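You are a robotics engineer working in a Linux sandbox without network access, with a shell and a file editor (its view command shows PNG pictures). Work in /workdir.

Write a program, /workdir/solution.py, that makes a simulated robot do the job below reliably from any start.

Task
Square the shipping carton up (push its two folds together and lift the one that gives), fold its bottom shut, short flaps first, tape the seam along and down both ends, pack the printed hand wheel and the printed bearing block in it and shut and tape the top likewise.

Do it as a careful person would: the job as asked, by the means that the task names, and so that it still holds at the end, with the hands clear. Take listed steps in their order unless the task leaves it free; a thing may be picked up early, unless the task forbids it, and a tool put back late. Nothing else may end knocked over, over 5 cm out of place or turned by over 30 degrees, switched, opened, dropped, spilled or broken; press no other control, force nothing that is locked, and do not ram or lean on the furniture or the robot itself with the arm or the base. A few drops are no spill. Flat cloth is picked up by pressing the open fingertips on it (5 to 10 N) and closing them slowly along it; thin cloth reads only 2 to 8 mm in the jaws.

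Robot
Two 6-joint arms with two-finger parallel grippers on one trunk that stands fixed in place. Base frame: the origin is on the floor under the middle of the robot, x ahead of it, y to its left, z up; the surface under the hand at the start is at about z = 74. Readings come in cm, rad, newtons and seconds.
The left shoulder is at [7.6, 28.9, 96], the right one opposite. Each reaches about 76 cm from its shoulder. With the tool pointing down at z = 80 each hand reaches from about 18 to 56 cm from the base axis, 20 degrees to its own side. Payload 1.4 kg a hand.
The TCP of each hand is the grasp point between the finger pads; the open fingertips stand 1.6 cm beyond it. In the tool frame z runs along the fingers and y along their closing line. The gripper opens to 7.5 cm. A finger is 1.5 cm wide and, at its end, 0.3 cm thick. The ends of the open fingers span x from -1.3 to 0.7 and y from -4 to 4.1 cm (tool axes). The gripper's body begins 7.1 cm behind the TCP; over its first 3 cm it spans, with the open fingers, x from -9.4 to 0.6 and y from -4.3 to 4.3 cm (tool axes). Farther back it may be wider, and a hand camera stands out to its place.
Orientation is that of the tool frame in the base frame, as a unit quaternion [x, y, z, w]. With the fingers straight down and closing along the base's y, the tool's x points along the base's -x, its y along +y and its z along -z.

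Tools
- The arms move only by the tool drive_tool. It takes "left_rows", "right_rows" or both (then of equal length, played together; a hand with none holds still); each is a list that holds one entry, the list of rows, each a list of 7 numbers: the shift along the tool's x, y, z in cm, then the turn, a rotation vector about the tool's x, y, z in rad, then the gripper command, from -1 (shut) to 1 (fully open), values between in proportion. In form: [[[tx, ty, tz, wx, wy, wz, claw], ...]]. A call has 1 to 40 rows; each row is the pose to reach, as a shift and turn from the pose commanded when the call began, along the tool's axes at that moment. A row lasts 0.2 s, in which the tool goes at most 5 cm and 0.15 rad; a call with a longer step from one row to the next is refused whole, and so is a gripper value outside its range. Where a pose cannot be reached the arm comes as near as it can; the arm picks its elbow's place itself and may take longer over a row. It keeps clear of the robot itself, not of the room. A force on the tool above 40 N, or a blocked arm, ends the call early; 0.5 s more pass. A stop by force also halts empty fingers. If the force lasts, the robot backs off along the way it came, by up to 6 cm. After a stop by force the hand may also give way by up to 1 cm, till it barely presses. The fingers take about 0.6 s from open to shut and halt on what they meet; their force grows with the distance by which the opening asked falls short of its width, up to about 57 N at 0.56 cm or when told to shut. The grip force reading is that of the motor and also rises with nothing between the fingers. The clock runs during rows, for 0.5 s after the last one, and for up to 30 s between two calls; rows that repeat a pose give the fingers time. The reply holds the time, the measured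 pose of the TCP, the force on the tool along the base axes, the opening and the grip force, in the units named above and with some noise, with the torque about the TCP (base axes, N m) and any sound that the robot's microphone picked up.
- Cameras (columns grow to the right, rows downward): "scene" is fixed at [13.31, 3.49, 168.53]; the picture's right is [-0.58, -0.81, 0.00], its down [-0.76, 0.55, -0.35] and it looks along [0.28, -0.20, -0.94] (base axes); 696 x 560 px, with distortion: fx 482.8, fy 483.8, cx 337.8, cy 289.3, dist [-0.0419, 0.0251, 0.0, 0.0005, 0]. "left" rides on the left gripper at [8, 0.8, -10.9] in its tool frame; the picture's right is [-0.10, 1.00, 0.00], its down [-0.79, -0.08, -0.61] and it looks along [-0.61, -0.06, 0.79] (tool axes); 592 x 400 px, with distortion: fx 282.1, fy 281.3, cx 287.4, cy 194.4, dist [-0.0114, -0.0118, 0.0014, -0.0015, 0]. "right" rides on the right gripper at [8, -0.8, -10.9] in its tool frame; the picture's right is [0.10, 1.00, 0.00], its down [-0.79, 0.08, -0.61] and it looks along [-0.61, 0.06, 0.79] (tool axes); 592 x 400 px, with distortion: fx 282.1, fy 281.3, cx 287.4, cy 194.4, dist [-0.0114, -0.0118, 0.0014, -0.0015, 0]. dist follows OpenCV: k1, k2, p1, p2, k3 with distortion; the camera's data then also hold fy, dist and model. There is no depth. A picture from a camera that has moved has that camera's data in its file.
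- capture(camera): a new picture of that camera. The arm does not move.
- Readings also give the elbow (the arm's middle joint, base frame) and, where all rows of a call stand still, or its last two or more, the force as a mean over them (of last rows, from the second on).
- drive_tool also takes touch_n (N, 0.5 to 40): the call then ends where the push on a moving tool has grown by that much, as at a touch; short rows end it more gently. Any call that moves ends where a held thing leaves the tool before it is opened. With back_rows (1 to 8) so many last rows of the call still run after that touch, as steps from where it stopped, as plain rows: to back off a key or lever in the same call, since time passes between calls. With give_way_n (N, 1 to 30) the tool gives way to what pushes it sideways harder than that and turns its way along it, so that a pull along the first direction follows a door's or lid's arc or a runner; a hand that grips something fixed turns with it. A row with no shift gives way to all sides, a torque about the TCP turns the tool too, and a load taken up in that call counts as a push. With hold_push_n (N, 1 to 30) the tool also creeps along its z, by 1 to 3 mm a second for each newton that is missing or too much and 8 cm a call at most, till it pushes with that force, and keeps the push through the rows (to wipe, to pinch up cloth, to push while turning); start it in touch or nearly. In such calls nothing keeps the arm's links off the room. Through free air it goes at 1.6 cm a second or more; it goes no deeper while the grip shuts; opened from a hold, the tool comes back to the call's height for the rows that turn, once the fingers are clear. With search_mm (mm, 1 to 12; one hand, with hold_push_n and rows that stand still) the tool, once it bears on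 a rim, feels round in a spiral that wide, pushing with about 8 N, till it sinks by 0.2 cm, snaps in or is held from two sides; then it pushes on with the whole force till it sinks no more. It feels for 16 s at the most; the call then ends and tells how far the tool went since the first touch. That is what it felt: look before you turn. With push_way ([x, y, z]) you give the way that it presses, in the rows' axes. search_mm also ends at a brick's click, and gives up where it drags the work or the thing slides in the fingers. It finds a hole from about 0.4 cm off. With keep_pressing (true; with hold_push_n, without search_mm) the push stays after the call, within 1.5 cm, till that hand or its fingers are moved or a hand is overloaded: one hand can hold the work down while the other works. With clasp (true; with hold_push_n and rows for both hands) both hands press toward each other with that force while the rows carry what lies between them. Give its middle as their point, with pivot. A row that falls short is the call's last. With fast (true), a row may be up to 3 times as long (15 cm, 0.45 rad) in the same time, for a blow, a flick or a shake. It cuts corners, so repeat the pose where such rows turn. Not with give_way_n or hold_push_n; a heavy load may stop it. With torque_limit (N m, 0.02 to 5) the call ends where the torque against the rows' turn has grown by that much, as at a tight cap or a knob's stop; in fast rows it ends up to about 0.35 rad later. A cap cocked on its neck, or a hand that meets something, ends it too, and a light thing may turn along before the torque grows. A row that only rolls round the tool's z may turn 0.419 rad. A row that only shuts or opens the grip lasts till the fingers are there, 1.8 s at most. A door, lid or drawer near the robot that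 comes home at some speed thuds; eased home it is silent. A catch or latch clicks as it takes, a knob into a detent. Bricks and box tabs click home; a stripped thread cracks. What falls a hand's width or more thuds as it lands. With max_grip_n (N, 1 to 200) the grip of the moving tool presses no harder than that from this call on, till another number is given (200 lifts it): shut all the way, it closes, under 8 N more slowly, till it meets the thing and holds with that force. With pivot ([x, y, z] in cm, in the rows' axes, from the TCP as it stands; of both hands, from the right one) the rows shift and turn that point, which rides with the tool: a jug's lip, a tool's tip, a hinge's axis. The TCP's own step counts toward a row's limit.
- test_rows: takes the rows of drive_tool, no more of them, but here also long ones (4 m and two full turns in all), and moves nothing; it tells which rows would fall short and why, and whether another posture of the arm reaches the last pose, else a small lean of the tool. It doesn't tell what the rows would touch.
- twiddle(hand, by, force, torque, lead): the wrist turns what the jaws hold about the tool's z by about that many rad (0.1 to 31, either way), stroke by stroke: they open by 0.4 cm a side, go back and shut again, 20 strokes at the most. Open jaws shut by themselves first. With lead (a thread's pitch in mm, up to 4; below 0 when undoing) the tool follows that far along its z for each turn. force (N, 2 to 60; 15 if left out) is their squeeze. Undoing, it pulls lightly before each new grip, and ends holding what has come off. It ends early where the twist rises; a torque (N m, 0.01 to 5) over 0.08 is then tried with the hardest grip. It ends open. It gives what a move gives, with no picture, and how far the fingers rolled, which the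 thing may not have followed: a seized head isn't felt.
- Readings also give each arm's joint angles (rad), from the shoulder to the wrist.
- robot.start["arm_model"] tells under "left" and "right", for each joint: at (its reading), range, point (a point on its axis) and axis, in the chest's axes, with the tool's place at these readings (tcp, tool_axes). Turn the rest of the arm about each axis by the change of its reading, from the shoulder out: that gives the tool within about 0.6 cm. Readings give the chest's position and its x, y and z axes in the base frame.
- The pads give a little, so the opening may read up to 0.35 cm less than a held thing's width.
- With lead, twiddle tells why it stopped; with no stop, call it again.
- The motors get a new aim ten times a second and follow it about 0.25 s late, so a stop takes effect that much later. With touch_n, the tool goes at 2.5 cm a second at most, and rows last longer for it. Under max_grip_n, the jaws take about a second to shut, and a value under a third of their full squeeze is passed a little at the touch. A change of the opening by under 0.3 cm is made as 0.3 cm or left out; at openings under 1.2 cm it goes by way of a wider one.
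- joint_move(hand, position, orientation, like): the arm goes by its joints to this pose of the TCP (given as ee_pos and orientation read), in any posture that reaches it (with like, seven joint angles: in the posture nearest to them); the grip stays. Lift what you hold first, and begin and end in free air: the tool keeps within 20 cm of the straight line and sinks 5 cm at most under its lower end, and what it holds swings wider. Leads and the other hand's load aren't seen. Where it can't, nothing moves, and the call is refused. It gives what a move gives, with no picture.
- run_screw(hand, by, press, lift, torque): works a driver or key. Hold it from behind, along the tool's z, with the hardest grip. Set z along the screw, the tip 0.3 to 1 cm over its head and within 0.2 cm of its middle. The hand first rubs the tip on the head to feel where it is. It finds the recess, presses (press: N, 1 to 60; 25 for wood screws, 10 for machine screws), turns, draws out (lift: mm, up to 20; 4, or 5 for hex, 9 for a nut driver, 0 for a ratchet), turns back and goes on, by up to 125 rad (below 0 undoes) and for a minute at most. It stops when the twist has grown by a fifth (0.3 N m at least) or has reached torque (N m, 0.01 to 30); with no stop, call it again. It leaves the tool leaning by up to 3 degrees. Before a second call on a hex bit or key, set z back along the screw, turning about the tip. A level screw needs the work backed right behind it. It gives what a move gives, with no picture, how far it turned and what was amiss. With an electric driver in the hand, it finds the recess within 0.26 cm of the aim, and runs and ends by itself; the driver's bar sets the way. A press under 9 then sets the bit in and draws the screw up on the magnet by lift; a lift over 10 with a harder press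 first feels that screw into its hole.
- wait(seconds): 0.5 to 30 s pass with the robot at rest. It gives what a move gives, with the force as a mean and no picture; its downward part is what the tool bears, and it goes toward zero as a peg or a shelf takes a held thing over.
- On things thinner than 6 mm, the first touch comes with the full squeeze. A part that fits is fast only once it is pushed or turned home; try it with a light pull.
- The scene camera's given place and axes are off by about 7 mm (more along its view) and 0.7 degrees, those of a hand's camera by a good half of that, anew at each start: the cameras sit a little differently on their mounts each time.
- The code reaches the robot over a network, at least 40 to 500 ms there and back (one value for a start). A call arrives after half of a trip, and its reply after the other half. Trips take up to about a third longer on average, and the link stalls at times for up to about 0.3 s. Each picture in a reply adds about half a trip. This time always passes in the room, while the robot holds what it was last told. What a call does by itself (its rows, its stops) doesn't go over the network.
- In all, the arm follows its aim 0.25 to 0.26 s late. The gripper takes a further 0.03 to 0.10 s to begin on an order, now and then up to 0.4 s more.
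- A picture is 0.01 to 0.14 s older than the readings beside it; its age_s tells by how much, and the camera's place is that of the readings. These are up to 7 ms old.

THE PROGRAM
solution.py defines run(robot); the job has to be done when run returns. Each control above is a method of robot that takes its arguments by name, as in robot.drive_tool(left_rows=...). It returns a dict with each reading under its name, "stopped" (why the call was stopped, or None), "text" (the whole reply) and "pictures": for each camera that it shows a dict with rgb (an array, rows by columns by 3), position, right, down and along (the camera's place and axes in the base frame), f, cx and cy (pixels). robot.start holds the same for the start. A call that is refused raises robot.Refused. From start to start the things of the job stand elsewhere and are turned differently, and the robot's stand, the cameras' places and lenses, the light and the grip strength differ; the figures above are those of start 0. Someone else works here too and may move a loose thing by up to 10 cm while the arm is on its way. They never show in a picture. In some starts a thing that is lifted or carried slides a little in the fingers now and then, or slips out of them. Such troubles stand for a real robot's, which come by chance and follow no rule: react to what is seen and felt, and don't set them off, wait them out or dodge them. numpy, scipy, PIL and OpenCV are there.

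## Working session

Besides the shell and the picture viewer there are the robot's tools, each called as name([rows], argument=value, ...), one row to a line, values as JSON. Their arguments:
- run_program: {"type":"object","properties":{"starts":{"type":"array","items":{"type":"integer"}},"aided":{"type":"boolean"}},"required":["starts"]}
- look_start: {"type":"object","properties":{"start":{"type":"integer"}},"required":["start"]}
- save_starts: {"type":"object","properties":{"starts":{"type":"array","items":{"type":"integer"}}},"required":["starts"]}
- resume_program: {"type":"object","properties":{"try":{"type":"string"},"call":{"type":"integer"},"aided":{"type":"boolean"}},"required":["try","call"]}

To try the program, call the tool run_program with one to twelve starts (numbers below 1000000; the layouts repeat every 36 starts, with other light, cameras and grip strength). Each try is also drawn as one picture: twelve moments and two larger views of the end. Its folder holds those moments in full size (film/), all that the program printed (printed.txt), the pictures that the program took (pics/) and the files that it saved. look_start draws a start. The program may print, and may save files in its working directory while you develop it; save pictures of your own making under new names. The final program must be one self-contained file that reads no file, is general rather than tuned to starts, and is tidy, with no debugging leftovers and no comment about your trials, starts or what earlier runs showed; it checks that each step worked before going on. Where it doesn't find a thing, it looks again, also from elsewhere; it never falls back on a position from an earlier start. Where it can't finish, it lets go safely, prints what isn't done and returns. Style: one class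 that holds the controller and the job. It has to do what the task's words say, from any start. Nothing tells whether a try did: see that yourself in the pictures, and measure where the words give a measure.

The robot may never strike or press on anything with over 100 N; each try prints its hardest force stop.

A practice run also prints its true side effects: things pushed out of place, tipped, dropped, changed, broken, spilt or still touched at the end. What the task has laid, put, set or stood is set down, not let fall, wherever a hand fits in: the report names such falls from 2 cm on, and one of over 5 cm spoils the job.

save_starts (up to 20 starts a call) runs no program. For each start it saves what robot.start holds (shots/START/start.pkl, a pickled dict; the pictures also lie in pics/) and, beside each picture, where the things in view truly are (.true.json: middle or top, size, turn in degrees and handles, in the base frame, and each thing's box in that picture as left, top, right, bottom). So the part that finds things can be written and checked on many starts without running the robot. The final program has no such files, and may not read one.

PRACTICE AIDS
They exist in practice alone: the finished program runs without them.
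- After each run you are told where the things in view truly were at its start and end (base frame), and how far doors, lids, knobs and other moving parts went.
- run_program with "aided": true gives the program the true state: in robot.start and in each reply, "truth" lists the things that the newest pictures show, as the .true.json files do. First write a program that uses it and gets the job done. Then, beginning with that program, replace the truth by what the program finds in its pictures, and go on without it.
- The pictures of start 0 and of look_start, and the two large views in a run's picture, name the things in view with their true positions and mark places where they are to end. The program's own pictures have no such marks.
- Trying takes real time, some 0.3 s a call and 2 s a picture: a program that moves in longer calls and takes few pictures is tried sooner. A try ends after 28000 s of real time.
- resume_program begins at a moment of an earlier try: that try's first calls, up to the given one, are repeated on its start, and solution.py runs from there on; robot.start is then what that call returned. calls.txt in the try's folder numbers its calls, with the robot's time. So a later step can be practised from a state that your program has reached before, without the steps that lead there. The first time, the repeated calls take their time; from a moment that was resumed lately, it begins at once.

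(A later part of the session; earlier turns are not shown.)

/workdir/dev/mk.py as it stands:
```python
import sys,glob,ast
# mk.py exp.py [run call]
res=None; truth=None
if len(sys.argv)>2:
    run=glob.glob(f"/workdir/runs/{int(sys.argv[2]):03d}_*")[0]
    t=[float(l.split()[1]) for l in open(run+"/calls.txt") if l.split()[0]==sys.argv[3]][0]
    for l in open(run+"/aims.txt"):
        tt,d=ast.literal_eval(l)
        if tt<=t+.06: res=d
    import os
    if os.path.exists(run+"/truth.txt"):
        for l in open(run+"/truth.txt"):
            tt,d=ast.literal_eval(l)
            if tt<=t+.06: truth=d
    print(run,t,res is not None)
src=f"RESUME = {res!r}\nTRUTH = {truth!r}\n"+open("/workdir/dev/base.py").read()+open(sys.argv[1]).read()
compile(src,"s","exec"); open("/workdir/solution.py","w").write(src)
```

```bash
cd /workdir; ls; ls dev; cat dev/base.py
```

```text
__pycache__
dev
pics
runs
shots
solution.py
start0
base.py
dry.py
e1.py
e10.py
e11.py
e12.py
e13.py
e14.py
e15.py
e16.py
e17.py
e18.py
e19.py
e2.py
e20.py
e21.py
e2b.py
e2c.py
e2d.py
e3.py
e3b.py
e3c.py
e4.py
e5.py
e6.py
e7.py
e8.py
e9.py
last.py
mk.py
mk.sh
mont.py
s1.py
s2.py
s3.py
s4.py
show.sh
top.py
import numpy as np, cv2, pickle
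from scipy.spatial.transform import Rotation as Rot
np.set_printoptions(precision=2, suppress=True, linewidth=160)
HANDS = ("left", "right")
SIDE = {"left": 1.0, "right": -1.0}
LO = np.array([-2.583, -1.536, 0.035, -1.536, 0.035, -2.059])
HI = np.array([3.019, 2.059, 3.054, 1.536, 3.107, 2.059])
def V(*a): return np.array(a, float)
def unit(v):
    v = np.asarray(v, float); return v / np.linalg.norm(v)
def rot(axis, deg): return Rot.from_rotvec(unit(axis) * np.radians(deg)).as_matrix()
def Rz(d): return rot((0, 0, 1), d)
def Ry(d): return rot((0, 1, 0), d)
def Rx(d): return rot((1, 0, 0), d)
def frame(z, x=None, y=None):
    z = unit(z)
    if x is not None:
        x = np.asarray(x, float); x = unit(x - z * (x @ z)); y = np.cross(z, x)
    else:
        y = np.asarray(y, float); y = unit(y - z * (y @ z)); x = np.cross(y, z)
    return np.column_stack([x, y, z])
DOWN = frame((0, 0, -1), x=(-1, 0, 0))
def ik(hand, p, R):
    """joint angles and margin (rad) to the limits; negative when out of reach"""
    M = np.diag([1, -SIDE[hand], 1.0])
    p = M @ p; R = M @ R @ np.diag([1, -SIDE[hand], 1.0])
    w = p - 4.4 * R[:, 0] - 16.63 * R[:, 2] - V(6, -30, 96)
    q1 = np.arctan2(w[1], w[0])
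    A = Rz(-np.degrees(q1)) @ R
    z = A[:, 2]
    q5 = np.pi / 2 - np.arcsin(np.clip(z[1], -1, 1))
    best = None
    th0 = np.arctan2(-z[2], z[0])
    th = th0 if th0 > -np.pi / 2 else th0 + 2 * np.pi
    B = (Ry(np.degrees(th)) @ Rz(90 - np.degrees(q5))).T @ A
    q6 = np.arctan2(B[2, 1], B[1, 1])
    r = np.hypot(w[0], w[1]) - 2.0 - 7.4 * np.cos(th); h = w[2] + 7.4 * np.sin(th)
    a, b = 26.4, np.hypot(24.5, 6.0); d = np.hypot(r, h)
    c = (d * d - a * a - b * b) / (2 * a * b)
    bend = np.arccos(np.clip(c, -1, 1))
    q2 = np.arctan2(r, h) - np.arctan2(b * np.sin(bend), a + b * np.cos(bend))
    q3 = bend + np.arctan2(6.0, 24.5)
    q4 = th - q2 - (q3 - np.pi / 2)
    q = V(q1, q2, q3, q4, q5, q6)
    m = min((q - LO).min(), (HI - q).min(), (a + b - d) / 10)
    return q, m
def fk(hand, q):
    s = -SIDE[hand]; M = np.diag([1, s, 1.0]); D = np.degrees(q)
    R = Rz(D[0]); pts = [V(6, -30, 96)]; p = pts[0] + R @ V(2, 0, 0); pts.append(p)
    R = R @ Ry(D[1]); p = p + R @ V(0, 0, 26.4); pts.append(p)
    R = R @ Ry(D[2] - 90); p = p + R @ V(24.5, 0, 6); pts.append(p)
    R = R @ Ry(D[3]); p = p + R @ V(7.4, 0, 0); pts.append(p)
    R = R @ Rz(90 - D[4]) @ Rx(D[5]) @ np.array([[0, 0, 1], [0, 1, 0], [-1, 0, 0.]])
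    p = p + R @ V(4.4, 0, 16.63)
    return M @ p, M @ R @ M, np.array(pts) @ M
def camR(hand):
    s = SIDE[hand]
    return frame((-0.61, -0.06 * s, 0.79), x=(-0.10 * s, 1, 0)), V(8, 0.8 * s, -10.9)
def look_pose(hand, eye, target, right):
    Rc, pc = camR(hand)
    R = frame(np.asarray(target, float) - eye, x=right) @ Rc.T
    return np.asarray(eye, float) - R @ pc, R

class Base:
    def __init__(self, robot):
        self.robot = robot
        self.now = robot.start
        self.aim = {h: self.pose(h) for h in HANDS}
        self.claw = {h: self.now[h + "_width"] / 3.75 - 1 for h in HANDS}
        self.claw = {h: -1.0 if self.now[h + "_grasp_force"] > 5 else float(np.clip(c, -1, 1)) for h, c in self.claw.items()}
        self.n = 0; self.parts = False
        if RESUME:
            self.aim = {h: (np.array(RESUME[h][0]), np.array(RESUME[h][1])) for h in HANDS}; self.claw = {h: RESUME[h][2] for h in HANDS}
        self.keep()
    def keep(self):
        open("aims.txt", "a").write(repr((self.now["time_s"], {h: (self.aim[h][0].tolist(), self.aim[h][1].tolist(), float(self.claw[h])) for h in HANDS})) + "\n")
    def pose(self, h):
        return np.array(self.now[h + "_ee_pos"], float), Rot.from_quat(self.now[h + "_orientation"]).as_matrix()
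    def sync(self, *hands):
        for h in hands or HANDS: self.aim[h] = self.pose(h)
    def force(self, h): return np.array(self.now[h + "_wrist_force"], float)
    def joints(self, h): return np.delete(np.array(self.now[h + "_joint angles"], float), 2)
    def log(self, tag="", hands=HANDS):
        s = f"[{self.n}] {tag} t={self.now['time_s']} {'STOP '+self.now['stopped'][:110] if self.now['stopped'] else ''}"
        for h in hands:
            p, R = self.pose(h); pa, Ra = self.aim[h]
            s += f"\n    {h[0]} p={p} e={p-pa} er={np.degrees(Rot.from_matrix(R@Ra.T).as_rotvec()).round(1)} F={self.force(h)} w={self.now[h+'_width']} g={self.now[h+'_grasp_force']}"
            open("stiff.txt","a").write(" ".join(map(str,[h,int(bool(self.now["stopped"])),*ik(h,pa,Ra)[0],*self.joints(h),*self.force(h),*self.now[h+"_ft_torque"]]))+"\n")
        extra = [l for l in self.now["text"].split("\n") if l and l != self.now["stopped"] and not l.startswith(("left_", "right_", "time_s", "chest", "pictures")) and "joints allow" not in l]
        print(s, *extra)
        if "truth" in self.now: self.tell(self.now["truth"]); open("truth.txt", "a").write(repr((self.now["time_s"], self.now["truth"])) + "\n")
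    def path(self, ways, speed=3.0, turn=0.12, hold=0, tag="", **opt):
        """ways: {hand: [(p,R,claw)...]} equal length; straight lines between the poses"""
        cur = {h: (*self.aim[h], self.claw[h]) for h in ways}
        rows = {h: [] for h in ways}
        for k in range(len(next(iter(ways.values())))):
            nxt = {h: tuple(c if w is None else w for w, c in zip((list(ways[h][k]) + [None] * 3)[:3], cur[h])) for h in ways}
            dr = {h: Rot.from_matrix(cur[h][1].T @ nxt[h][1]).as_rotvec() for h in ways}
            n = int(max(1, *[np.ceil(max(np.linalg.norm(nxt[h][0] - cur[h][0]) / speed, np.linalg.norm(dr[h]) / turn)) for h in ways]))
            for h in ways:
                for i in range(1, n + 1):
                    f = i / n
                    rows[h].append((cur[h][0] + f * (nxt[h][0] - cur[h][0]), cur[h][1] @ Rot.from_rotvec(f * dr[h]).as_matrix(), cur[h][2] + f * (nxt[h][2] - cur[h][2])))
            cur = nxt
        for h in ways: rows[h] += [rows[h][-1]] * hold
        return self.play(rows, tag, **opt)
    def play(self, rows, tag="", **opt):
        for h in rows:
            m = min(ik(h, p, R)[1] for p, R, c in rows[h])
            if m < -0.01: raise SystemError(f"!! out of reach {h} {tag} {m:.3f} "+str([(r[0],ik(h,r[0],r[1])[0]) for r in rows[h] if ik(h,r[0],r[1])[1]==m][0]))
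        total = len(next(iter(rows.values())))
        for a in range(0, total, 40):
            arg = {}
            for h in rows:
                p0, R0 = self.aim[h]
                arg[h + "_rows"] = [[[*map(float, R0.T @ (p - p0)), *map(float, Rot.from_matrix(R0.T @ R).as_rotvec()), float(c)] for p, R, c in rows[h][a:a + 40]]]
            self.now = self.robot.drive_tool(**arg, **opt); self.n += 1
            for h in rows:
                p, R, c = rows[h][a:a + 40][-1]
                self.aim[h] = (p, R); self.claw[h] = c
            self.log(tag, rows); self.keep()
            if self.now["stopped"] or "out of reach" in self.now["text"]:
                for h in rows: self.aim[h] = self.pose(h)
                self.keep()
                return False
        return True
    def swing(self, goals, hold=1, tag="", speed=4.0, **opt):
        """goals: {hand: (p,R,claw)}; by the joints"""
        qs = {h: (np.clip(ik(h, *self.aim[h])[0], LO + .02, HI - .02), ik(h, g[0], g[1])[0]) for h, g in goals.items()}
        for h, g in goals.items():
            if ik(h, g[0], g[1])[1] < 0: raise SystemError(f"!! swing goal out of reach {h} {g[0]} {ik(h, g[0], g[1])}")
        for n in range(1, 200):
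            rows = {}; ok = True
            for h, (a, b) in qs.items():
                b = np.clip(b, LO + .02, HI - .02)
                c = self.claw[h] if len(goals[h]) < 3 or goals[h][2] is None else goals[h][2]
                rows[h] = [(*fk(h, a + (b - a) * i / n)[:2], c) for i in range(1, n + 1)]
                prev = self.aim[h]
                for r in rows[h]:
                    if np.linalg.norm(r[0] - prev[0]) > speed or Rot.from_matrix(prev[1].T @ r[1]).magnitude() > 0.14: ok = False; break
                    prev = r
            if ok: break
        for h in rows: rows[h] += [rows[h][-1]] * hold
        return self.play(rows, tag, **opt)
    def go(self, h, p=None, R=None, claw=None, **kw):
        return self.path({h: [(None if p is None else np.asarray(p, float), R, claw)]}, **kw)
    def jm(self, h, p, R):
        q, m = ik(h, p, R)
        print("jm", h, p, q, round(m, 2))
        self.now = self.robot.joint_move(hand=h, position=list(map(float, p)), orientation=list(map(float, Rot.from_matrix(R).as_quat()))); self.n += 1
        self.aim[h] = (np.asarray(p, float), R); self.log("jm")
    def shot(self, cam):
        r = self.robot.capture(camera=cam); self.n += 1
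        self.now = {**self.now, **r}
        print(f"[{self.n}] shot {cam}")
        return r["pictures"][cam]
    def tell(self, truth):
        things = truth["things"] if isinstance(truth, dict) else truth
        self.truth = {t["name"]: t for t in things}
        s = []
        for t in things:
            n = t["name"].replace("shipping carton", "C")
            if "now" in t: s.append("".join(w[0] for w in n[2:].split()) .replace("w","W").replace("bf","_b").replace("tf","_t")+f"={t['now']:.0f}")
            elif "centre" in t and (n == "C" or "gun" in n or "printed" in n and self.parts): s.append(f"{n}@{t['centre']} y{t.get('yaw')} t{t.get('tilt')}")
        print("      truth:", " ".join(sorted(s,key=lambda x:(x[0]!="C","@" in x, x[1:3]))))
TIP = V(-0.3, 0, 1.6)
def at(tip, R, claw=None, off=TIP): return (np.asarray(tip, float) - R @ off, R, claw)
def jac(h, q):
    p0, R0, _ = fk(h, q); J = np.zeros((6, 6))
    for i in range(6):
        d = q.copy(); d[i] += 1e-5; p, R, _ = fk(h, d)
        J[:3, i] = (p - p0) / 1e-3; J[3:, i] = Rot.from_matrix(R @ R0.T).as_rotvec() / 1e-5
    return J
STIFF = V(370, 400, 400, 11, 11, 11)
def lean(h, pose, F, T=(0, 0, 0)):
    """the command that makes the tool push with F at this pose"""
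    q = ik(h, pose[0], pose[1])[0]
    dq = jac(h, q).T @ np.r_[F, T] / STIFF
    return (*fk(h, q + dq)[:2], *pose[2:])
def project(pic, P):
    d = np.asarray(P, float) - pic["position"]
    z = d @ pic["along"]; x = d @ pic["right"] / z; y = d @ pic["down"] / z
    k1, k2, p1, p2, k3 = pic["dist"]; r = x * x + y * y; g = 1 + r * (k1 + r * (k2 + r * k3))
    return np.stack([pic["cx"] + pic["f"] * (x * g + 2 * p1 * x * y + p2 * (r + 2 * x * x)), pic["cy"] + pic["fy"] * (y * g + p1 * (r + 2 * y * y) + 2 * p2 * x * y)], -1)
def rectify(pic, o, ex, ey, nx, ny, res=0.1):
    i, j = np.meshgrid(np.arange(nx), np.arange(ny))
    uv = project(pic, o + i[..., None] * res * ex + j[..., None] * res * ey).astype(np.float32)
    return cv2.remap(pic["rgb"], uv[..., 0], uv[..., 1], cv2.INTER_CUBIC)
def loadpic(f):
    import json
    p = {k: (np.array(v) if isinstance(v, list) else v) for k, v in json.load(open(f[:-4] + ".json")).items()}
    p["rgb"] = cv2.imread(f)[:, :, ::-1].copy(); return p
ROLLER = V(14.15, -5.05, 0)
TURN = [180]
def grip_frame(phi): return Ry(-phi) @ DOWN @ Rz(TURN[0])
def gun_R(az, delta): return Rz(az) @ Ry(delta) @ Rx(90)
def gun_tool(roller, G, grip, phi): return (np.asarray(roller, float) + G @ (grip - ROLLER), G @ grip_frame(phi))
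def gun_cmd(roller, G, grip, phi, F=(0, 0, 0)):
    p, R = gun_tool(roller, G, grip, phi); W = V(0, 0, 4.3); F = np.asarray(F, float)
    T = np.cross(G @ (V(1.5, 0, 0) - grip) / 100, W) + np.cross(G @ (ROLLER - grip) / 100, F)
    return lean("right", (p, R), W + F, T)
def roller_of(pose, grip, phi):
    G = pose[1] @ grip_frame(phi).T
    return pose[0] + G @ (ROLLER - grip)
def clasp_R(h, th, al=50, sgn=-1):
    s = SIDE[h]
    return Ry(th) @ frame(V(np.cos(np.radians(al)), -s * np.sin(np.radians(al)), 0), y=V(0, 0, sgn * s))
def clasp(c, yaw, th, gap, F=0, claw=0.4, al=50):
    out = {}
    for h in HANDS:
        n = Rz(yaw) @ V(0, SIDE[h], 0)
        pose = at(c + n * (10.85 + gap), Rz(yaw) @ clasp_R(h, th, al), claw, off=V(0.3, 0, 1.6))
        out[h] = lean(h, pose, -n * F + V(0, 0, 0.5 * (F > 0)), np.cross(pose[1] @ TIP / 100, -n * F))
    return out
def seq(l): return {h: [d[h] for d in l] for h in l[0]}
def box_centre(b):
    return np.mean([b.truth["shipping carton " + n]["centre"] for n in ("left wall", "right wall")], 0)
def pinch(c, yaw, th, claw, al=0, half=10.7):
    return {h: (c + Rz(yaw) @ V(0, SIDE[h] * half, 0), Rz(yaw) @ Ry(th) @ Rz(-SIDE[h] * al) @ Ry(-90) @ DOWN, claw) for h in HANDS}
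def flap_R(yaw, th, sgn): return Rz(yaw) @ Ry(th) @ frame((1, 0, 0), x=(0, sgn, 0))
def C(b, n): return np.array(b.truth["shipping carton " + n]["centre"])
Z = V(0, 0, 1)
def push_R(n_in, tilt):
    """fingers lean toward n_in, camera on the outer side"""
    t = np.radians(tilt); z = n_in * np.sin(t) - Z * np.cos(t)
    return frame(z, x=-n_in)
def fold_pose(h, hinge, n_in, a, r, tilt, M=0.25, claw=1.0, off=V(0, 0, 1.6), gap=0.5):
    t = np.radians(a); along = n_in * np.sin(t) + Z * np.cos(t); n = n_in * np.cos(t) - Z * np.sin(t)
    pose = at(hinge + r * along - n * gap, push_R(n_in, tilt), claw, off)
    F = n * M / r * 100
    return lean(h, pose, F, np.cross(pose[1] @ off / 100, F))
def walls(b):
    w = {n: C(b, n + " wall") for n in ("left", "right", "back") if "shipping carton " + n + " wall" in b.truth}
    w["front"] = np.array(b.truth["shipping carton"]["centre"]); return w
def seam(b):
    w = walls(b); e = Rz(b.truth["shipping carton"]["yaw"]) @ V(1, 0, 0)
    if "back" in w: c = (w["front"] + w["back"]) / 2
    elif "left" in w and "right" in w: c = (w["left"] + w["right"]) / 2
    if "left" in w and "right" in w: e = unit((w["left"] - w["right"]) * V(1, 1, 0))
    if e[0] < 0: e = -e
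    return c + 5.15 * Z, e, np.degrees(np.arctan2(e[1], e[0]))
def press_pose(h, tip, az, pitch, F=0, claw=-.3):
    off = V(0.6, 0, 1.6); pose = at(tip, push_R(Rz(az) @ V(1, 0, 0), 90 - pitch), claw, off)
    return lean(h, pose, -F * Z, np.cross(pose[1] @ off / 100, -F * Z))
class Taper:
    def __init__(s,b,c,az,phi=10,grip=V(-6.5,-1.85,-0.5)):
        s.b,s.c,s.az,s.phi,s.grip=b,c,az,phi,grip; s.e=Rz(az)@V(1,0,0); s.n=np.cross(s.e,Z); s.B=np.column_stack([s.e,s.n,Z]); s.corr=np.zeros(3)
    def g(s,u,z,d,F=(0,0),free=(1,1,1),it=1,lat=0,**kw):
        b=s.b
        for k in range(it):
            t=V(u,lat,z)
            if not b.path({"right":[gun_cmd(s.c+s.B@(t+s.corr),gun_R(s.az,d),s.grip,s.phi,F[0]*s.e+F[1]*Z)]},**{"hold":1,"speed":.7,**kw}): raise SystemError
            r=s.B.T@(roller_of(b.pose("right"),s.grip,s.phi)-s.c); G=b.pose("right")[1]@grip_frame(s.phi).T
            tr=b.truth.get("red tape gun"); x=""
            if tr: x=s.B.T@(V(*tr["centre"])+G@ROLLER-s.c)
            heard=[l for l in b.now["text"].split("\n") if "heard" in l]
            print("R",t,d,F,"read",r,"d",np.degrees(np.arctan2(-G[2,0],G[:,0]@s.e)).round(),"true~",x,"corr",s.corr,*heard)
            err=(t-r)*V(*free); s.corr[:]=np.clip(s.corr+.7*err,-4,4)
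            if np.abs(err).max()<.3: break
        return r
```

```bash
cd /workdir; cat dev/mk.sh dev/show.sh dev/dry.py; for f in e2d e8 e9 e10 e11; do echo "#### $f"; cat dev/$f.py; done
```

```text
#!/bin/bash
cd /workdir; python3 dev/mk.py "$@"
[ -n "$2" ] && python3 dev/dry.py
#!/bin/bash
# show.sh n cols scale [gain]
cd /workdir; python3 dev/last.py $1 $2 $3 ${4:-1.3} >/dev/null
# dry run of solution.py: kinematics only, truth frozen
import numpy as np, runpy, os, sys, io, contextlib
from scipy.spatial.transform import Rotation as Rot
os.chdir("/tmp"); g=runpy.run_path("/workdir/solution.py")
class R:
    class Refused(Exception): pass
    def __init__(s):
        RES=g["RESUME"]; s.p={h:(np.array(RES[h][0]),np.array(RES[h][1])) for h in RES}; s.t=0; s.truth=RES.get("truth") if RES else None; s.start=s.out()
    def out(s):
        d={"time_s":s.t,"stopped":None,"text":"","pictures":{"left":None,"right":None,"scene":None}}
        if g.get("TRUTH"): d["truth"]=g["TRUTH"]
        for h in ("left","right"):
            p,M=s.p[h]; d.update({h+"_ee_pos":p,h+"_orientation":Rot.from_matrix(M).as_quat(),h+"_width":2.2,h+"_grasp_force":0,h+"_wrist_force":[0,0,0],h+"_ft_torque":[0,0,0],h+"_joint angles":np.insert(g["ik"](h,p,M)[0],2,0)})
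        return d
    def drive_tool(s,**k):
        for h in ("left","right"):
            if h+"_rows" in k:
                r=k[h+"_rows"][0][-1]; p,M=s.p[h]; s.p[h]=(p+M@np.array(r[:3]),M@Rot.from_rotvec(r[3:6]).as_matrix())
        return s.out()
    def capture(s,**k): return s.out()
    def wait(s,**k): return s.out()
with contextlib.redirect_stdout(io.StringIO()) as f:
    try: g["run"](R()); msg="dry ok"
    except Exception as e:
        import traceback; tb=traceback.extract_tb(e.__traceback__); msg="DRY FAIL "+repr(e)[:300]+" @ "+" | ".join(t.line[:80] for t in tb[1:3])
print(msg)
#### e2d
def run(robot):
    b = Base(robot)
    RL = Rx(-35) @ Ry(-15) @ DOWN; RR = Rx(35) @ Ry(-15) @ DOWN
    pl = V(42.7,5.7,76.2); 
    b.aim["left"] = lean("left",(pl,RL),V(0,-1.3,0))[:2]
    def pr(a, r=15.3): return V(42.3,-16.5-r*np.cos(np.radians(a)),75.9+r*np.sin(np.radians(a)))
    b.aim["right"] = (b.pose("right")[0]-V(0.27,-0.56,-0.2), RR)
    tl = pl+RL@TIP
    RL2 = Rx(-55) @ Ry(-15) @ DOWN
    b.path({"left":[at(tl+V(0,0,.1),RL2)]})
    def step(a, F, r=15.3):
        f = unit(V(0,5.7,76.2)-pr(a)*V(0,1,1))*F
        b.path({"right":[lean("right",(pr(a,r),RR,-1),f)]}, speed=1, hold=2, tag=f"a={a}")
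    for a,F,r in [(80,2,15),(90,2,14.5),(100,2,14),(110,2,14),(120,2,14),(130,2,14)]: step(a,F,r)
    b.shot("scene")
    b.path({"right":[(pr(a,14),RR) for a in (120,110,100,90)]+[(pr(80,16),RR),(pr(70,19),RR),(pr(60,23),RR)]}, speed=1, hold=3)
    b.go("left", b.aim["left"][0]+V(0,5,5))
    b.shot("scene")
#### e8
def run(robot):
    b = Base(robot); b.shot("scene"); b.tell(b.now["truth"])
    yaw=b.truth["shipping carton"]["yaw"]+90; ex=Rz(yaw)@V(1,0,0); ey=Rz(yaw)@V(0,1,0)
    H=C(b,"back wall")-4.8*ex-4*ey
    def hold(H,a,claw=-1,yaw=yaw,r=5.1):
        R=flap_R(yaw,a,-1); return (H-r*R[:,2],R,claw)
    b.go("left", b.aim["left"][0]+V(0,8,12))
    b.go("right", b.aim["right"][0]+V(0,-2,4))
    b.swing({"right":(V(32,-22,101),flap_R(yaw,30,-1),0.5)})
    b.swing({"right":(V(26,H[1],99),flap_R(yaw,18,-1),0.5)})
    p=hold(H,12,.5)
    b.path({"right":[(p[0]-6*ex,flap_R(yaw,14,-1),.5),p]},speed=2,hold=1)
    b.go("right", claw=-1, hold=5, max_grip_n=30)
    H1=V(51,-13,91.2)
    b.path({"right":[hold(H+V(1,0,4),22),hold(V(46,-13,95),50,yaw=0),hold(H1+V(-3,0,4),74,yaw=0)]},speed=1.5,turn=.08,hold=1)
    b.path({"right":[hold(H1+V(-1.5,0,2),76,yaw=0),hold(H1,78,yaw=0),hold(H1,80,yaw=0)]},speed=1,hold=1); b.shot("scene")
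#### e9
def run(robot):
    b = Base(robot); b.claw["right"]=-1; b.claw["left"]=-1; b.shot("scene"); b.tell(b.now["truth"])
    b.go("right", claw=0.2, hold=3)
    p,R=b.aim["right"]
    b.path({"right":[(p+V(-0.8,0,3),flap_R(0,76,-1),None),(p+V(-2,0,5.5),flap_R(0,68,-1),None),(p+V(-4,-14,7),flap_R(0,55,-1),None)]},speed=1.5)
    b.shot("scene"); b.tell(b.now["truth"])
    w=walls(b); print(w)
    ey=unit((w["left"]-w["right"])*V(1,1,0)); c=(w["left"]+w["right"])/2; c[2]=91.0
    H={h:c+SIDE[h]*ey*10.68 for h in HANDS}; N={h:-SIDE[h]*ey for h in HANDS}
    def P(a,r,t,M,gap=.6): return {h:fold_pose(h,H[h],N[h],a,r,t,M,gap=gap) for h in HANDS}
    b.swing(P(0,5.8,50,0,gap=5))
    b.path(seq([P(0,5.8,50,0,gap=1),P(10,5.8,50,.08),P(25,5.8,50,.15),P(45,5.6,45,.22)]),speed=1,hold=1); b.shot("scene")
    b.path(seq([P(60,5.3,40,.24),P(75,5,35,.25),P(90,4.5,32,.26)]),speed=1,hold=1); b.shot("scene")
    b.path(seq([P(105,4.2,30,.27),P(120,4,27,.28),P(135,4,25,.3)]),speed=1,hold=1); b.shot("scene")
    b.path(seq([P(150,4,22,.3)]),speed=1,hold=1); b.shot("scene");b.shot("left")
#### e10
def run(robot):
    b = Base(robot); b.shot("scene"); b.tell(b.now["truth"])
    w=walls(b); print(w)
    ey=unit((w["left"]-w["right"])*V(1,1,0)); c=(w["left"]+w["right"])/2; c[2]=90.8
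    H={h:c+SIDE[h]*ey*10.68 for h in HANDS}; N={h:-SIDE[h]*ey for h in HANDS}
    def P(a,r,t,M,gap=.6): return {h:fold_pose(h,H[h],N[h],a,r,t,M,gap=gap) for h in HANDS}
    b.path(seq([P(135,4,25,.1),P(110,4.3,28,.05),P(90,4.5,32,0),P(60,5,40,0),P(40,5.5,45,0)]),speed=1,hold=1); b.shot("scene")
    b.now=robot.wait(seconds=10); b.log("w")
    b.path(seq([P(60,5.3,40,.1),P(90,4.5,32,.15),P(120,4,27,.25),P(150,4,22,.25)]),speed=1,hold=1)
    b.now=robot.wait(seconds=15); b.log("w")
    b.path(seq([P(135,4,25,.1),P(110,4.3,28,.05),P(90,4.5,32,0),P(60,5,40,0),P(40,5.5,45,0)]),speed=1,hold=1); b.shot("scene")
    b.now=robot.wait(seconds=10); b.log("w")
    b.now=robot.wait(seconds=30); b.log("w")
#### e11
def run(robot):
    b = Base(robot); b.shot("scene"); b.tell(b.now["truth"])
    w=walls(b); print(w)
    ey=unit((w["left"]-w["right"])*V(1,1,0)); c=(w["left"]+w["right"])/2; c[2]=91.2; ex=np.cross(ey,Z)
    def P(a,r,t,M,gap=.6,claw=.5): return {h:fold_pose(h,H[h],N[h],a,r,t,M,gap=gap,claw=claw) for h in HANDS}
    b.path({h:[(b.aim[h][0]+V(0,SIDE[h]*3,6),None,None),(b.aim[h][0]+V(-2,SIDE[h]*(16 if h=="left" else 3),7),None,None)] for h in HANDS})
    R=push_R(ey,25); g=c-7.7*ex+6.2*Z-2*ey
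    b.swing({"right":(g+V(0,-2,4.5),R,.3)})
    b.go("right",g,speed=1.5,hold=1)
    b.go("right",claw=-1,hold=4,max_grip_n=30)
    c1=V(43,-8,91.2); yaw0=np.degrees(np.arctan2(ey[1],ey[0])); tw=-10-yaw0
    b.path({"right":[(c+(c1-c)*f+Rz(tw*f)@(g-c)+Z*min(1.0,8*f,8*(1-f)),Rz(tw*f)@R,-1) for f in np.linspace(0.1,1,10)]},speed=1.5,turn=.1,hold=2)
    b.go("right",claw=.3,hold=3)
    p,R=b.aim["right"]; b.path({"right":[(p+V(-3,0,4.5),None,None),(p+V(-6,-20,5),None,None)]},speed=1.5)
    b.shot("scene"); b.tell(b.now["truth"]); w=walls(b); print(w)
    c=(w["front"]+w["back"])/2; c[2]=91.2; e=unit((w["front"]-w["back"])*V(1,1,0))
    H={h:c+SIDE[h]*e*7.68 for h in HANDS}; N={h:-SIDE[h]*e for h in HANDS}
    b.swing(P(0,5.8,50,0,gap=4))
    b.path(seq([P(0,5.8,52,0,gap=1),P(10,5.8,52,.1),P(25,5.6,52,.2),P(45,5.2,52,.3)]),speed=1,hold=1); b.shot("scene")
    b.path(seq([P(60,5,52,.32),P(75,4.8,52,.34),P(90,4.6,52,.36)]),speed=1,hold=1); b.shot("scene")
    b.now=robot.wait(seconds=30); b.log("w")
    b.path(seq([P(75,4.8,52,.2),P(60,5,52,.1),P(40,5.3,52,0),P(20,5.5,52,0,gap=2)]),speed=1,hold=1); b.shot("scene")
```

```bash
cd /workdir; for f in e2 e2b e2c e12 e15 e17; do echo "#### $f"; cat dev/$f.py; done; cat dev/mk.py dev/last.py; ls runs | tail -5; ls runs/$(ls runs | tail -1)
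```

```text
#### e2
def run(robot):
    b = Base(robot)
    b.swing({"left": (V(30,45,96), DOWN), "right": (V(30,-55,96), DOWN)})
    b.shot("scene")
    cx, yl = 43.2, 5.0
    RL = Rx(-35) @ DOWN @ np.eye(3); RR = Rx(35) @ DOWN
    RL = Rx(-35) @ Ry(-15) @ DOWN; RR = Rx(35) @ Ry(-15) @ DOWN
    print(RL[:,2], RR[:,2])
    b.swing({"left": at(V(cx,yl+1.5,86),RL,-1), "right": at(V(cx,yl-37.5,86),RR,-1)})
    b.path({"left": [at(V(cx,yl+1.5,76),RL)], "right": [at(V(cx,yl-37.5,76),RR)]},hold=1)
    b.go("left", *at(V(cx,yl+1.5,72.5),RL), speed=0.3, touch_n=4)
    zl = (b.pose("left")[0]+RL@TIP)[2]
    print(b.now["text"])
    b.go("right", *at(V(cx,yl-37.5,72.5),RR), speed=0.3, touch_n=4)
    zr = (b.pose("right")[0]+RR@TIP)[2]
    print(zl, zr)
    b.path({"left": [at(V(cx,yl+1.5,zl+.3),RL),at(V(cx,yl+0.3,zl+.3),RL)], "right": [at(V(cx,yl-37.5,zr+.3),RR),at(V(cx,yl-36.3,zr+.3),RR)]},hold=1,speed=0.5)
    b.shot("scene"); b.shot("right")
    for dy, dz in [(0.5,0),(1,0),(1.5,0.3),(1.8,1),(2,2),(2.3,3.5),(2.6,5)]:
        b.go("right", *at(V(cx,yl-36.3+dy,zr+.3+dz),RR), speed=0.4, hold=1)
        b.log("", ["left"])
        b.tell(b.now["truth"])
    b.shot("scene")
#### e2b
def run(robot):
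    b = Base(robot)
    RL = Rx(-35) @ Ry(-15) @ DOWN; RR = Rx(35) @ Ry(-15) @ DOWN
    pl, pr = b.pose("left")[0], b.pose("right")[0]
    pl = pl + V(0,-.3,-.2); pr = pr + V(0,.3,-.2)
    for F, dz in [(6,0),(8,1),(8,2.5),(11,2.5),(14,2.5),(17,2.5),(20,2.5),(23,2.5)]:
        f = V(0,F,0)+V(0,0,-F*dz/36)
        b.path({"left":[lean("left",(pl,RL,-1),-f)],"right":[lean("right",(pr+V(0,0,dz),RR,-1),f)]}, speed=0.4, hold=2)
    b.shot("scene"); b.shot("right"); b.shot("left")
#### e2c
def run(robot):
    b = Base(robot)
    RL = Rx(-35) @ Ry(-15) @ DOWN; RR = Rx(35) @ Ry(-15) @ DOWN
    pl = V(42.7,5.7,76.2); 
    b.aim["left"] = lean("left",(pl,RL),V(0,-14,1))[:2]
    def pr(a, r=15.3): return V(42.3,-16.5-r*np.cos(np.radians(a)),75.9+r*np.sin(np.radians(a)))
    b.aim["right"] = lean("right",(V(42.3,-31.6,78.8),RR),V(0,12,0))[:2]
    def step(a, F):
        f = unit(V(0,5.7,76.2)-pr(a)*V(0,1,1))*F
        b.path({"left":[lean("left",(pl,RL,-1),-f*V(0,1,0))],"right":[lean("right",(pr(a),RR,-1),f)]}, speed=1, hold=2, tag=f"a={a}")
    for a,F in [(15,8),(25,5),(35,4),(45,3),(60,2),(70,2)]: step(a,F)
    b.shot("scene")
    b.go("right", pr(60,19), speed=1, hold=3)
    b.go("right", pr(40,22), speed=1, hold=3)
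    b.go("right", b.aim["right"][0]+V(0,-3,5), speed=1, hold=3)
    b.now=robot.wait(seconds=10); b.log()
    b.shot("scene")
#### e12
def run(robot):
    b = Base(robot); b.shot("scene"); b.tell(b.now["truth"])
    c,e,az=seam(b); n=np.cross(e,Z); print(c,az)
    b.path({h:[(b.aim[h][0]+V(0,SIDE[h]*3,3),None,None),(b.aim[h][0]+V(-3,SIDE[h]*(3 if h=="left" else 12),4),None,None)] for h in HANDS})
    # gun
    cg, G0 = V(46.6,-44.1,76.9), Rz(10); phi=10; grip=V(-6.5,-1.85,-0.5)
    R = G0 @ DOWN; p = cg + G0 @ grip
    b.swing({"right": (p + Z*9, R, 0.4)})
    b.go("right", p, speed=1.5, hold=1); b.go("right", claw=-1, hold=4, max_grip_n=200)
    b.path({"right":[(p+3*Z,R,-1),(p+3*Z,Rz(50)@R,-1),(p+.2*Z,Rz(50)@R,-1)]},speed=1.5,hold=1)
    b.go("right", claw=.4, hold=3)
    b.go("right", p+9*Z)
    G1=Rz(60); R1=G1@grip_frame(phi)
    b.swing({"right":(p-9*R1[:,2],R1)}); b.shot("scene"); b.tell(b.now["truth"])
    t=b.truth["red tape gun"]; G1=Rz(t["yaw"]); R1=G1@grip_frame(phi); p=t["centre"]+G1@grip
    b.go("right",p,R1,speed=1.5,hold=2); b.go("right", claw=-1, hold=4)
    b.go("right",p+V(0,0,12),speed=1.5,hold=2)
    # left holds
    s=c-3*e; a=az-80
    b.swing({"left":press_pose("left",s+3.2*n+7*Z,a,20)})
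    b.path({"left":[press_pose("left",s+3.2*n+3*Z,a,20,4),press_pose("left",s+3.0*n+.2*Z,a,20,8),press_pose("left",s+1.2*n,a,20,12)]},speed=1,hold=2)
    b.shot("scene")
    b.swing({"right":gun_cmd(c+16*e+5*Z-12*(-n),gun_R(az,60),grip,phi)},speed=2.5)
    b.path({"right":[gun_cmd(c+15*e+4*Z,gun_R(az,85),grip,phi),gun_cmd(c+15*e-5.5*Z,gun_R(az,90),grip,phi)]},speed=2,hold=2)
    b.shot("scene"); b.shot("left"); print(roller_of(b.pose("right"),grip,phi), c+15*e-5.5*Z)
#### e15
def run(robot):
    b = Base(robot); b.shot("scene"); b.tell(b.now["truth"])
    c,e,az=seam(b); n=np.cross(e,Z); print(c,az); c=c-.15*Z
    phi=10; grip=V(-6.5,-1.85,-0.5)
    s=c-3*e-.8*n; a=az-30
    def pp(z,F):
        off=V(0.6,0,1.6); R=push_R(Rz(a)@V(1,0,0),42); R=rot(Rz(a)@V(1,0,0),-4)@R; pose=at(s+z*Z,R,1,off)
        return lean("left",pose,-F*Z,np.cross(R@off/100,-F*Z))
    b.swing({"left":pp(7,0)})
    b.path({"left":[pp(4,0),pp(2,8),pp(0,15)]},speed=1,hold=2)
    for k in range(3):
        b.shot("scene"); b.tell(b.now["truth"])
        t=b.truth["red tape gun"]; G1=Rz(t["yaw"]); R1=G1@grip_frame(phi); p=t["centre"]+G1@grip
        b.swing({"right":(p-9*R1[:,2],R1,.4)})
        b.go("right",p,R1,speed=1.5,hold=2); b.go("right", claw=-1, hold=4)
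        if b.go("right",p+V(0,0,12),speed=1.5,hold=2) and b.swing({"right":gun_cmd(c+16*e+5*Z+12*n,gun_R(az,60),grip,phi)},speed=2.5): break
    b.path({"right":[gun_cmd(c+15*e+4*Z,gun_R(az,85),grip,phi),gun_cmd(c+15*e-5*Z,gun_R(az,90),grip,phi)]},speed=2,hold=2)
    def g(u,z,d,F=(0,0),**kw):
        if not b.path({"right":[gun_cmd(c+u*e+z*Z,gun_R(az,d),grip,phi,F[0]*e+F[1]*Z)]},**{"hold":1,"speed":.7,**kw}): raise SystemError
        r=roller_of(b.pose("right"),grip,phi)-c; print("   roller",V(r@e,r@n,r[2]))
    g(12.1,-5,90,(-4,0))
    g(12.1,0.5,90,(-4,2))
    g(11.8,3.0,88,(-2,2))
    g(10.3,3.0,86,(-2,0))
    g(9,1.8,82,(-2,-8)); b.shot("left")
    g(3,1.8,78,(-2,-10)); b.shot("scene"); b.shot("left")
    b.path({"left":[pp(3,0),(pp(3,0)[0]+V(-6,14,5),None,None)]},speed=1.5)
    b.shot("left")
    g(-2,1.8,65,(-2,-10)); b.shot("scene")
    g(-7,1.8,50,(-2,-10)); b.shot("scene"); b.shot("left")
#### e17
def run(robot):
    b = Base(robot); b.log("start")
    if b.now["right_width"]<1: return
    c=V(44.05,-9.15,91.4); az=-12; e=Rz(az)@V(1,0,0); n=np.cross(e,Z)
    phi=10; grip=V(-6.5,-1.85,-0.5)
    B=np.column_stack([e,n,Z]); corr=np.zeros(3)
    def meas():
        r=B.T@(roller_of(b.pose("right"),grip,phi)-c); G=b.pose("right")[1]@grip_frame(phi).T
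        return r, np.degrees(np.arctan2(-G[2,0],G[:,0]@e))
    def g(u,z,d,F=(0,0),free=(1,1,1),it=1,**kw):
        for k in range(it):
            t=V(u,0,z)
            if not b.path({"right":[gun_cmd(c+B@(t+corr),gun_R(az,d),grip,phi,F[0]*e+F[1]*Z)]},**{"hold":1,"speed":.7,**kw}): raise SystemError
            r,dd=meas(); print("   roller",r,"delta",dd.round(),"corr",corr)
            err=(t-r)*V(*free); corr[:]=np.clip(corr+.7*err,-4,4)
            if np.abs(err).max()<.3: break
    s=c+5*e-5*n; a=az-60
    b.swing({"left":press_pose("left",s+5*Z,a,45,0,-.6)})
    b.path({"left":[press_pose("left",s+.3*Z,a,45,0,-.6),press_pose("left",s,a,45,12,-.6)]},speed=1,hold=1)
    g(-9.5,1.8,42,(-1,-6),free=(1,1,0),it=2)
    g(-10.5,2.2,38,(-1,-3),free=(1,1,0),it=2)
    g(-11.5,2.2,36,(-1,0),free=(1,1,0),it=2)
    g(-13.5,1.8,35,(-1,0),it=3); b.shot("scene")
    g(-13.5,-1.2,35,(0,-1),it=3); b.shot("scene")
    g(-12.0,-1.4,35,(3,-1),free=(0,1,1),it=2); b.shot("scene")
    g(-12.0,-3.5,35,(4,-2),free=(0,1,1),it=1)
    g(-12.0,-6,35,(4,-2),free=(0,1,1),it=2); b.shot("scene")
    g(-12.0,-6,45,(3,-2),free=(0,1,1))
    g(-12.0,-6,55,(2,-2),free=(0,1,1))
    g(-12.0,-7,62,(1,-3),free=(0,1,1))
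    g(-16.0,-6,60,(0,0)); b.shot("scene")
    g(-16.0,6,60,(0,0),speed=2)
    b.path({"left":[press_pose("left",s+3*Z,a,45,0,-.6),press_pose("left",s+8*Z-16*n-10*e,a,45,0,1)]},speed=1.5); b.shot("scene"); b.shot("left")
import sys,glob,ast
# mk.py exp.py [run call]
res=None; truth=None
if len(sys.argv)>2:
    run=glob.glob(f"/workdir/runs/{int(sys.argv[2]):03d}_*")[0]
    t=[float(l.split()[1]) for l in open(run+"/calls.txt") if l.split()[0]==sys.argv[3]][0]
    for l in open(run+"/aims.txt"):
        tt,d=ast.literal_eval(l)
        if tt<=t+.06: res=d
    import os
    if os.path.exists(run+"/truth.txt"):
        for l in open(run+"/truth.txt"):
            tt,d=ast.literal_eval(l)
            if tt<=t+.06: truth=d
    print(run,t,res is not None)
src=f"RESUME = {res!r}\nTRUTH = {truth!r}\n"+open("/workdir/dev/base.py").read()+open(sys.argv[1]).read()
compile(src,"s","exec"); open("/workdir/solution.py","w").write(src)
import sys, cv2, numpy as np, os, glob
# usage: last.py n cols scale [gain] [run] : montage of the last n pictures of the newest run
n, cols, sc = int(sys.argv[1]), int(sys.argv[2]), float(sys.argv[3])
g = float(sys.argv[4]) if len(sys.argv) > 4 else 1
run = sys.argv[5] if len(sys.argv) > 5 else sorted(glob.glob('/workdir/runs/*_start*'), key=lambda f: int(os.path.basename(f).split('_')[0]))[-1]
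fs = [f for f in sorted(glob.glob(run + '/pics/*.png')) if '/000_' not in f][-n:]
ims = []
for f in fs:
    im = np.clip(cv2.imread(f) * g, 0, 255).astype(np.uint8)
    if 'scene' in f: im = cv2.resize(im, (497, 400), interpolation=cv2.INTER_AREA) if len({('scene' in x) for x in fs}) > 1 else im
    else: im = im[::-1, ::-1]
    im = cv2.resize(im, None, fx=sc, fy=sc, interpolation=cv2.INTER_CUBIC if sc > 1 else cv2.INTER_AREA)
    cv2.putText(im, os.path.basename(f)[:-4], (5, 20), 0, 0.6, (0, 0, 255), 2); ims.append(im)
H = max(i.shape[0] for i in ims); W = max(i.shape[1] for i in ims)
ims = [cv2.copyMakeBorder(i, 0, H - i.shape[0], 0, W - i.shape[1], 0) for i in ims]
while len(ims) % cols: ims.append(np.zeros_like(ims[0]))
cv2.imwrite('/tmp/a.png', np.vstack([np.hstack(ims[i:i + cols]) for i in range(0, len(ims), cols)]))
print(run, [os.path.basename(f) for f in fs])
037_start27
038_start27
039_start27
040_start4
041_start33
aims.txt
calls.txt
film
film.png
hand.pkl
pics
printed.txt
solution.py
stiff.txt
truth.txt
```

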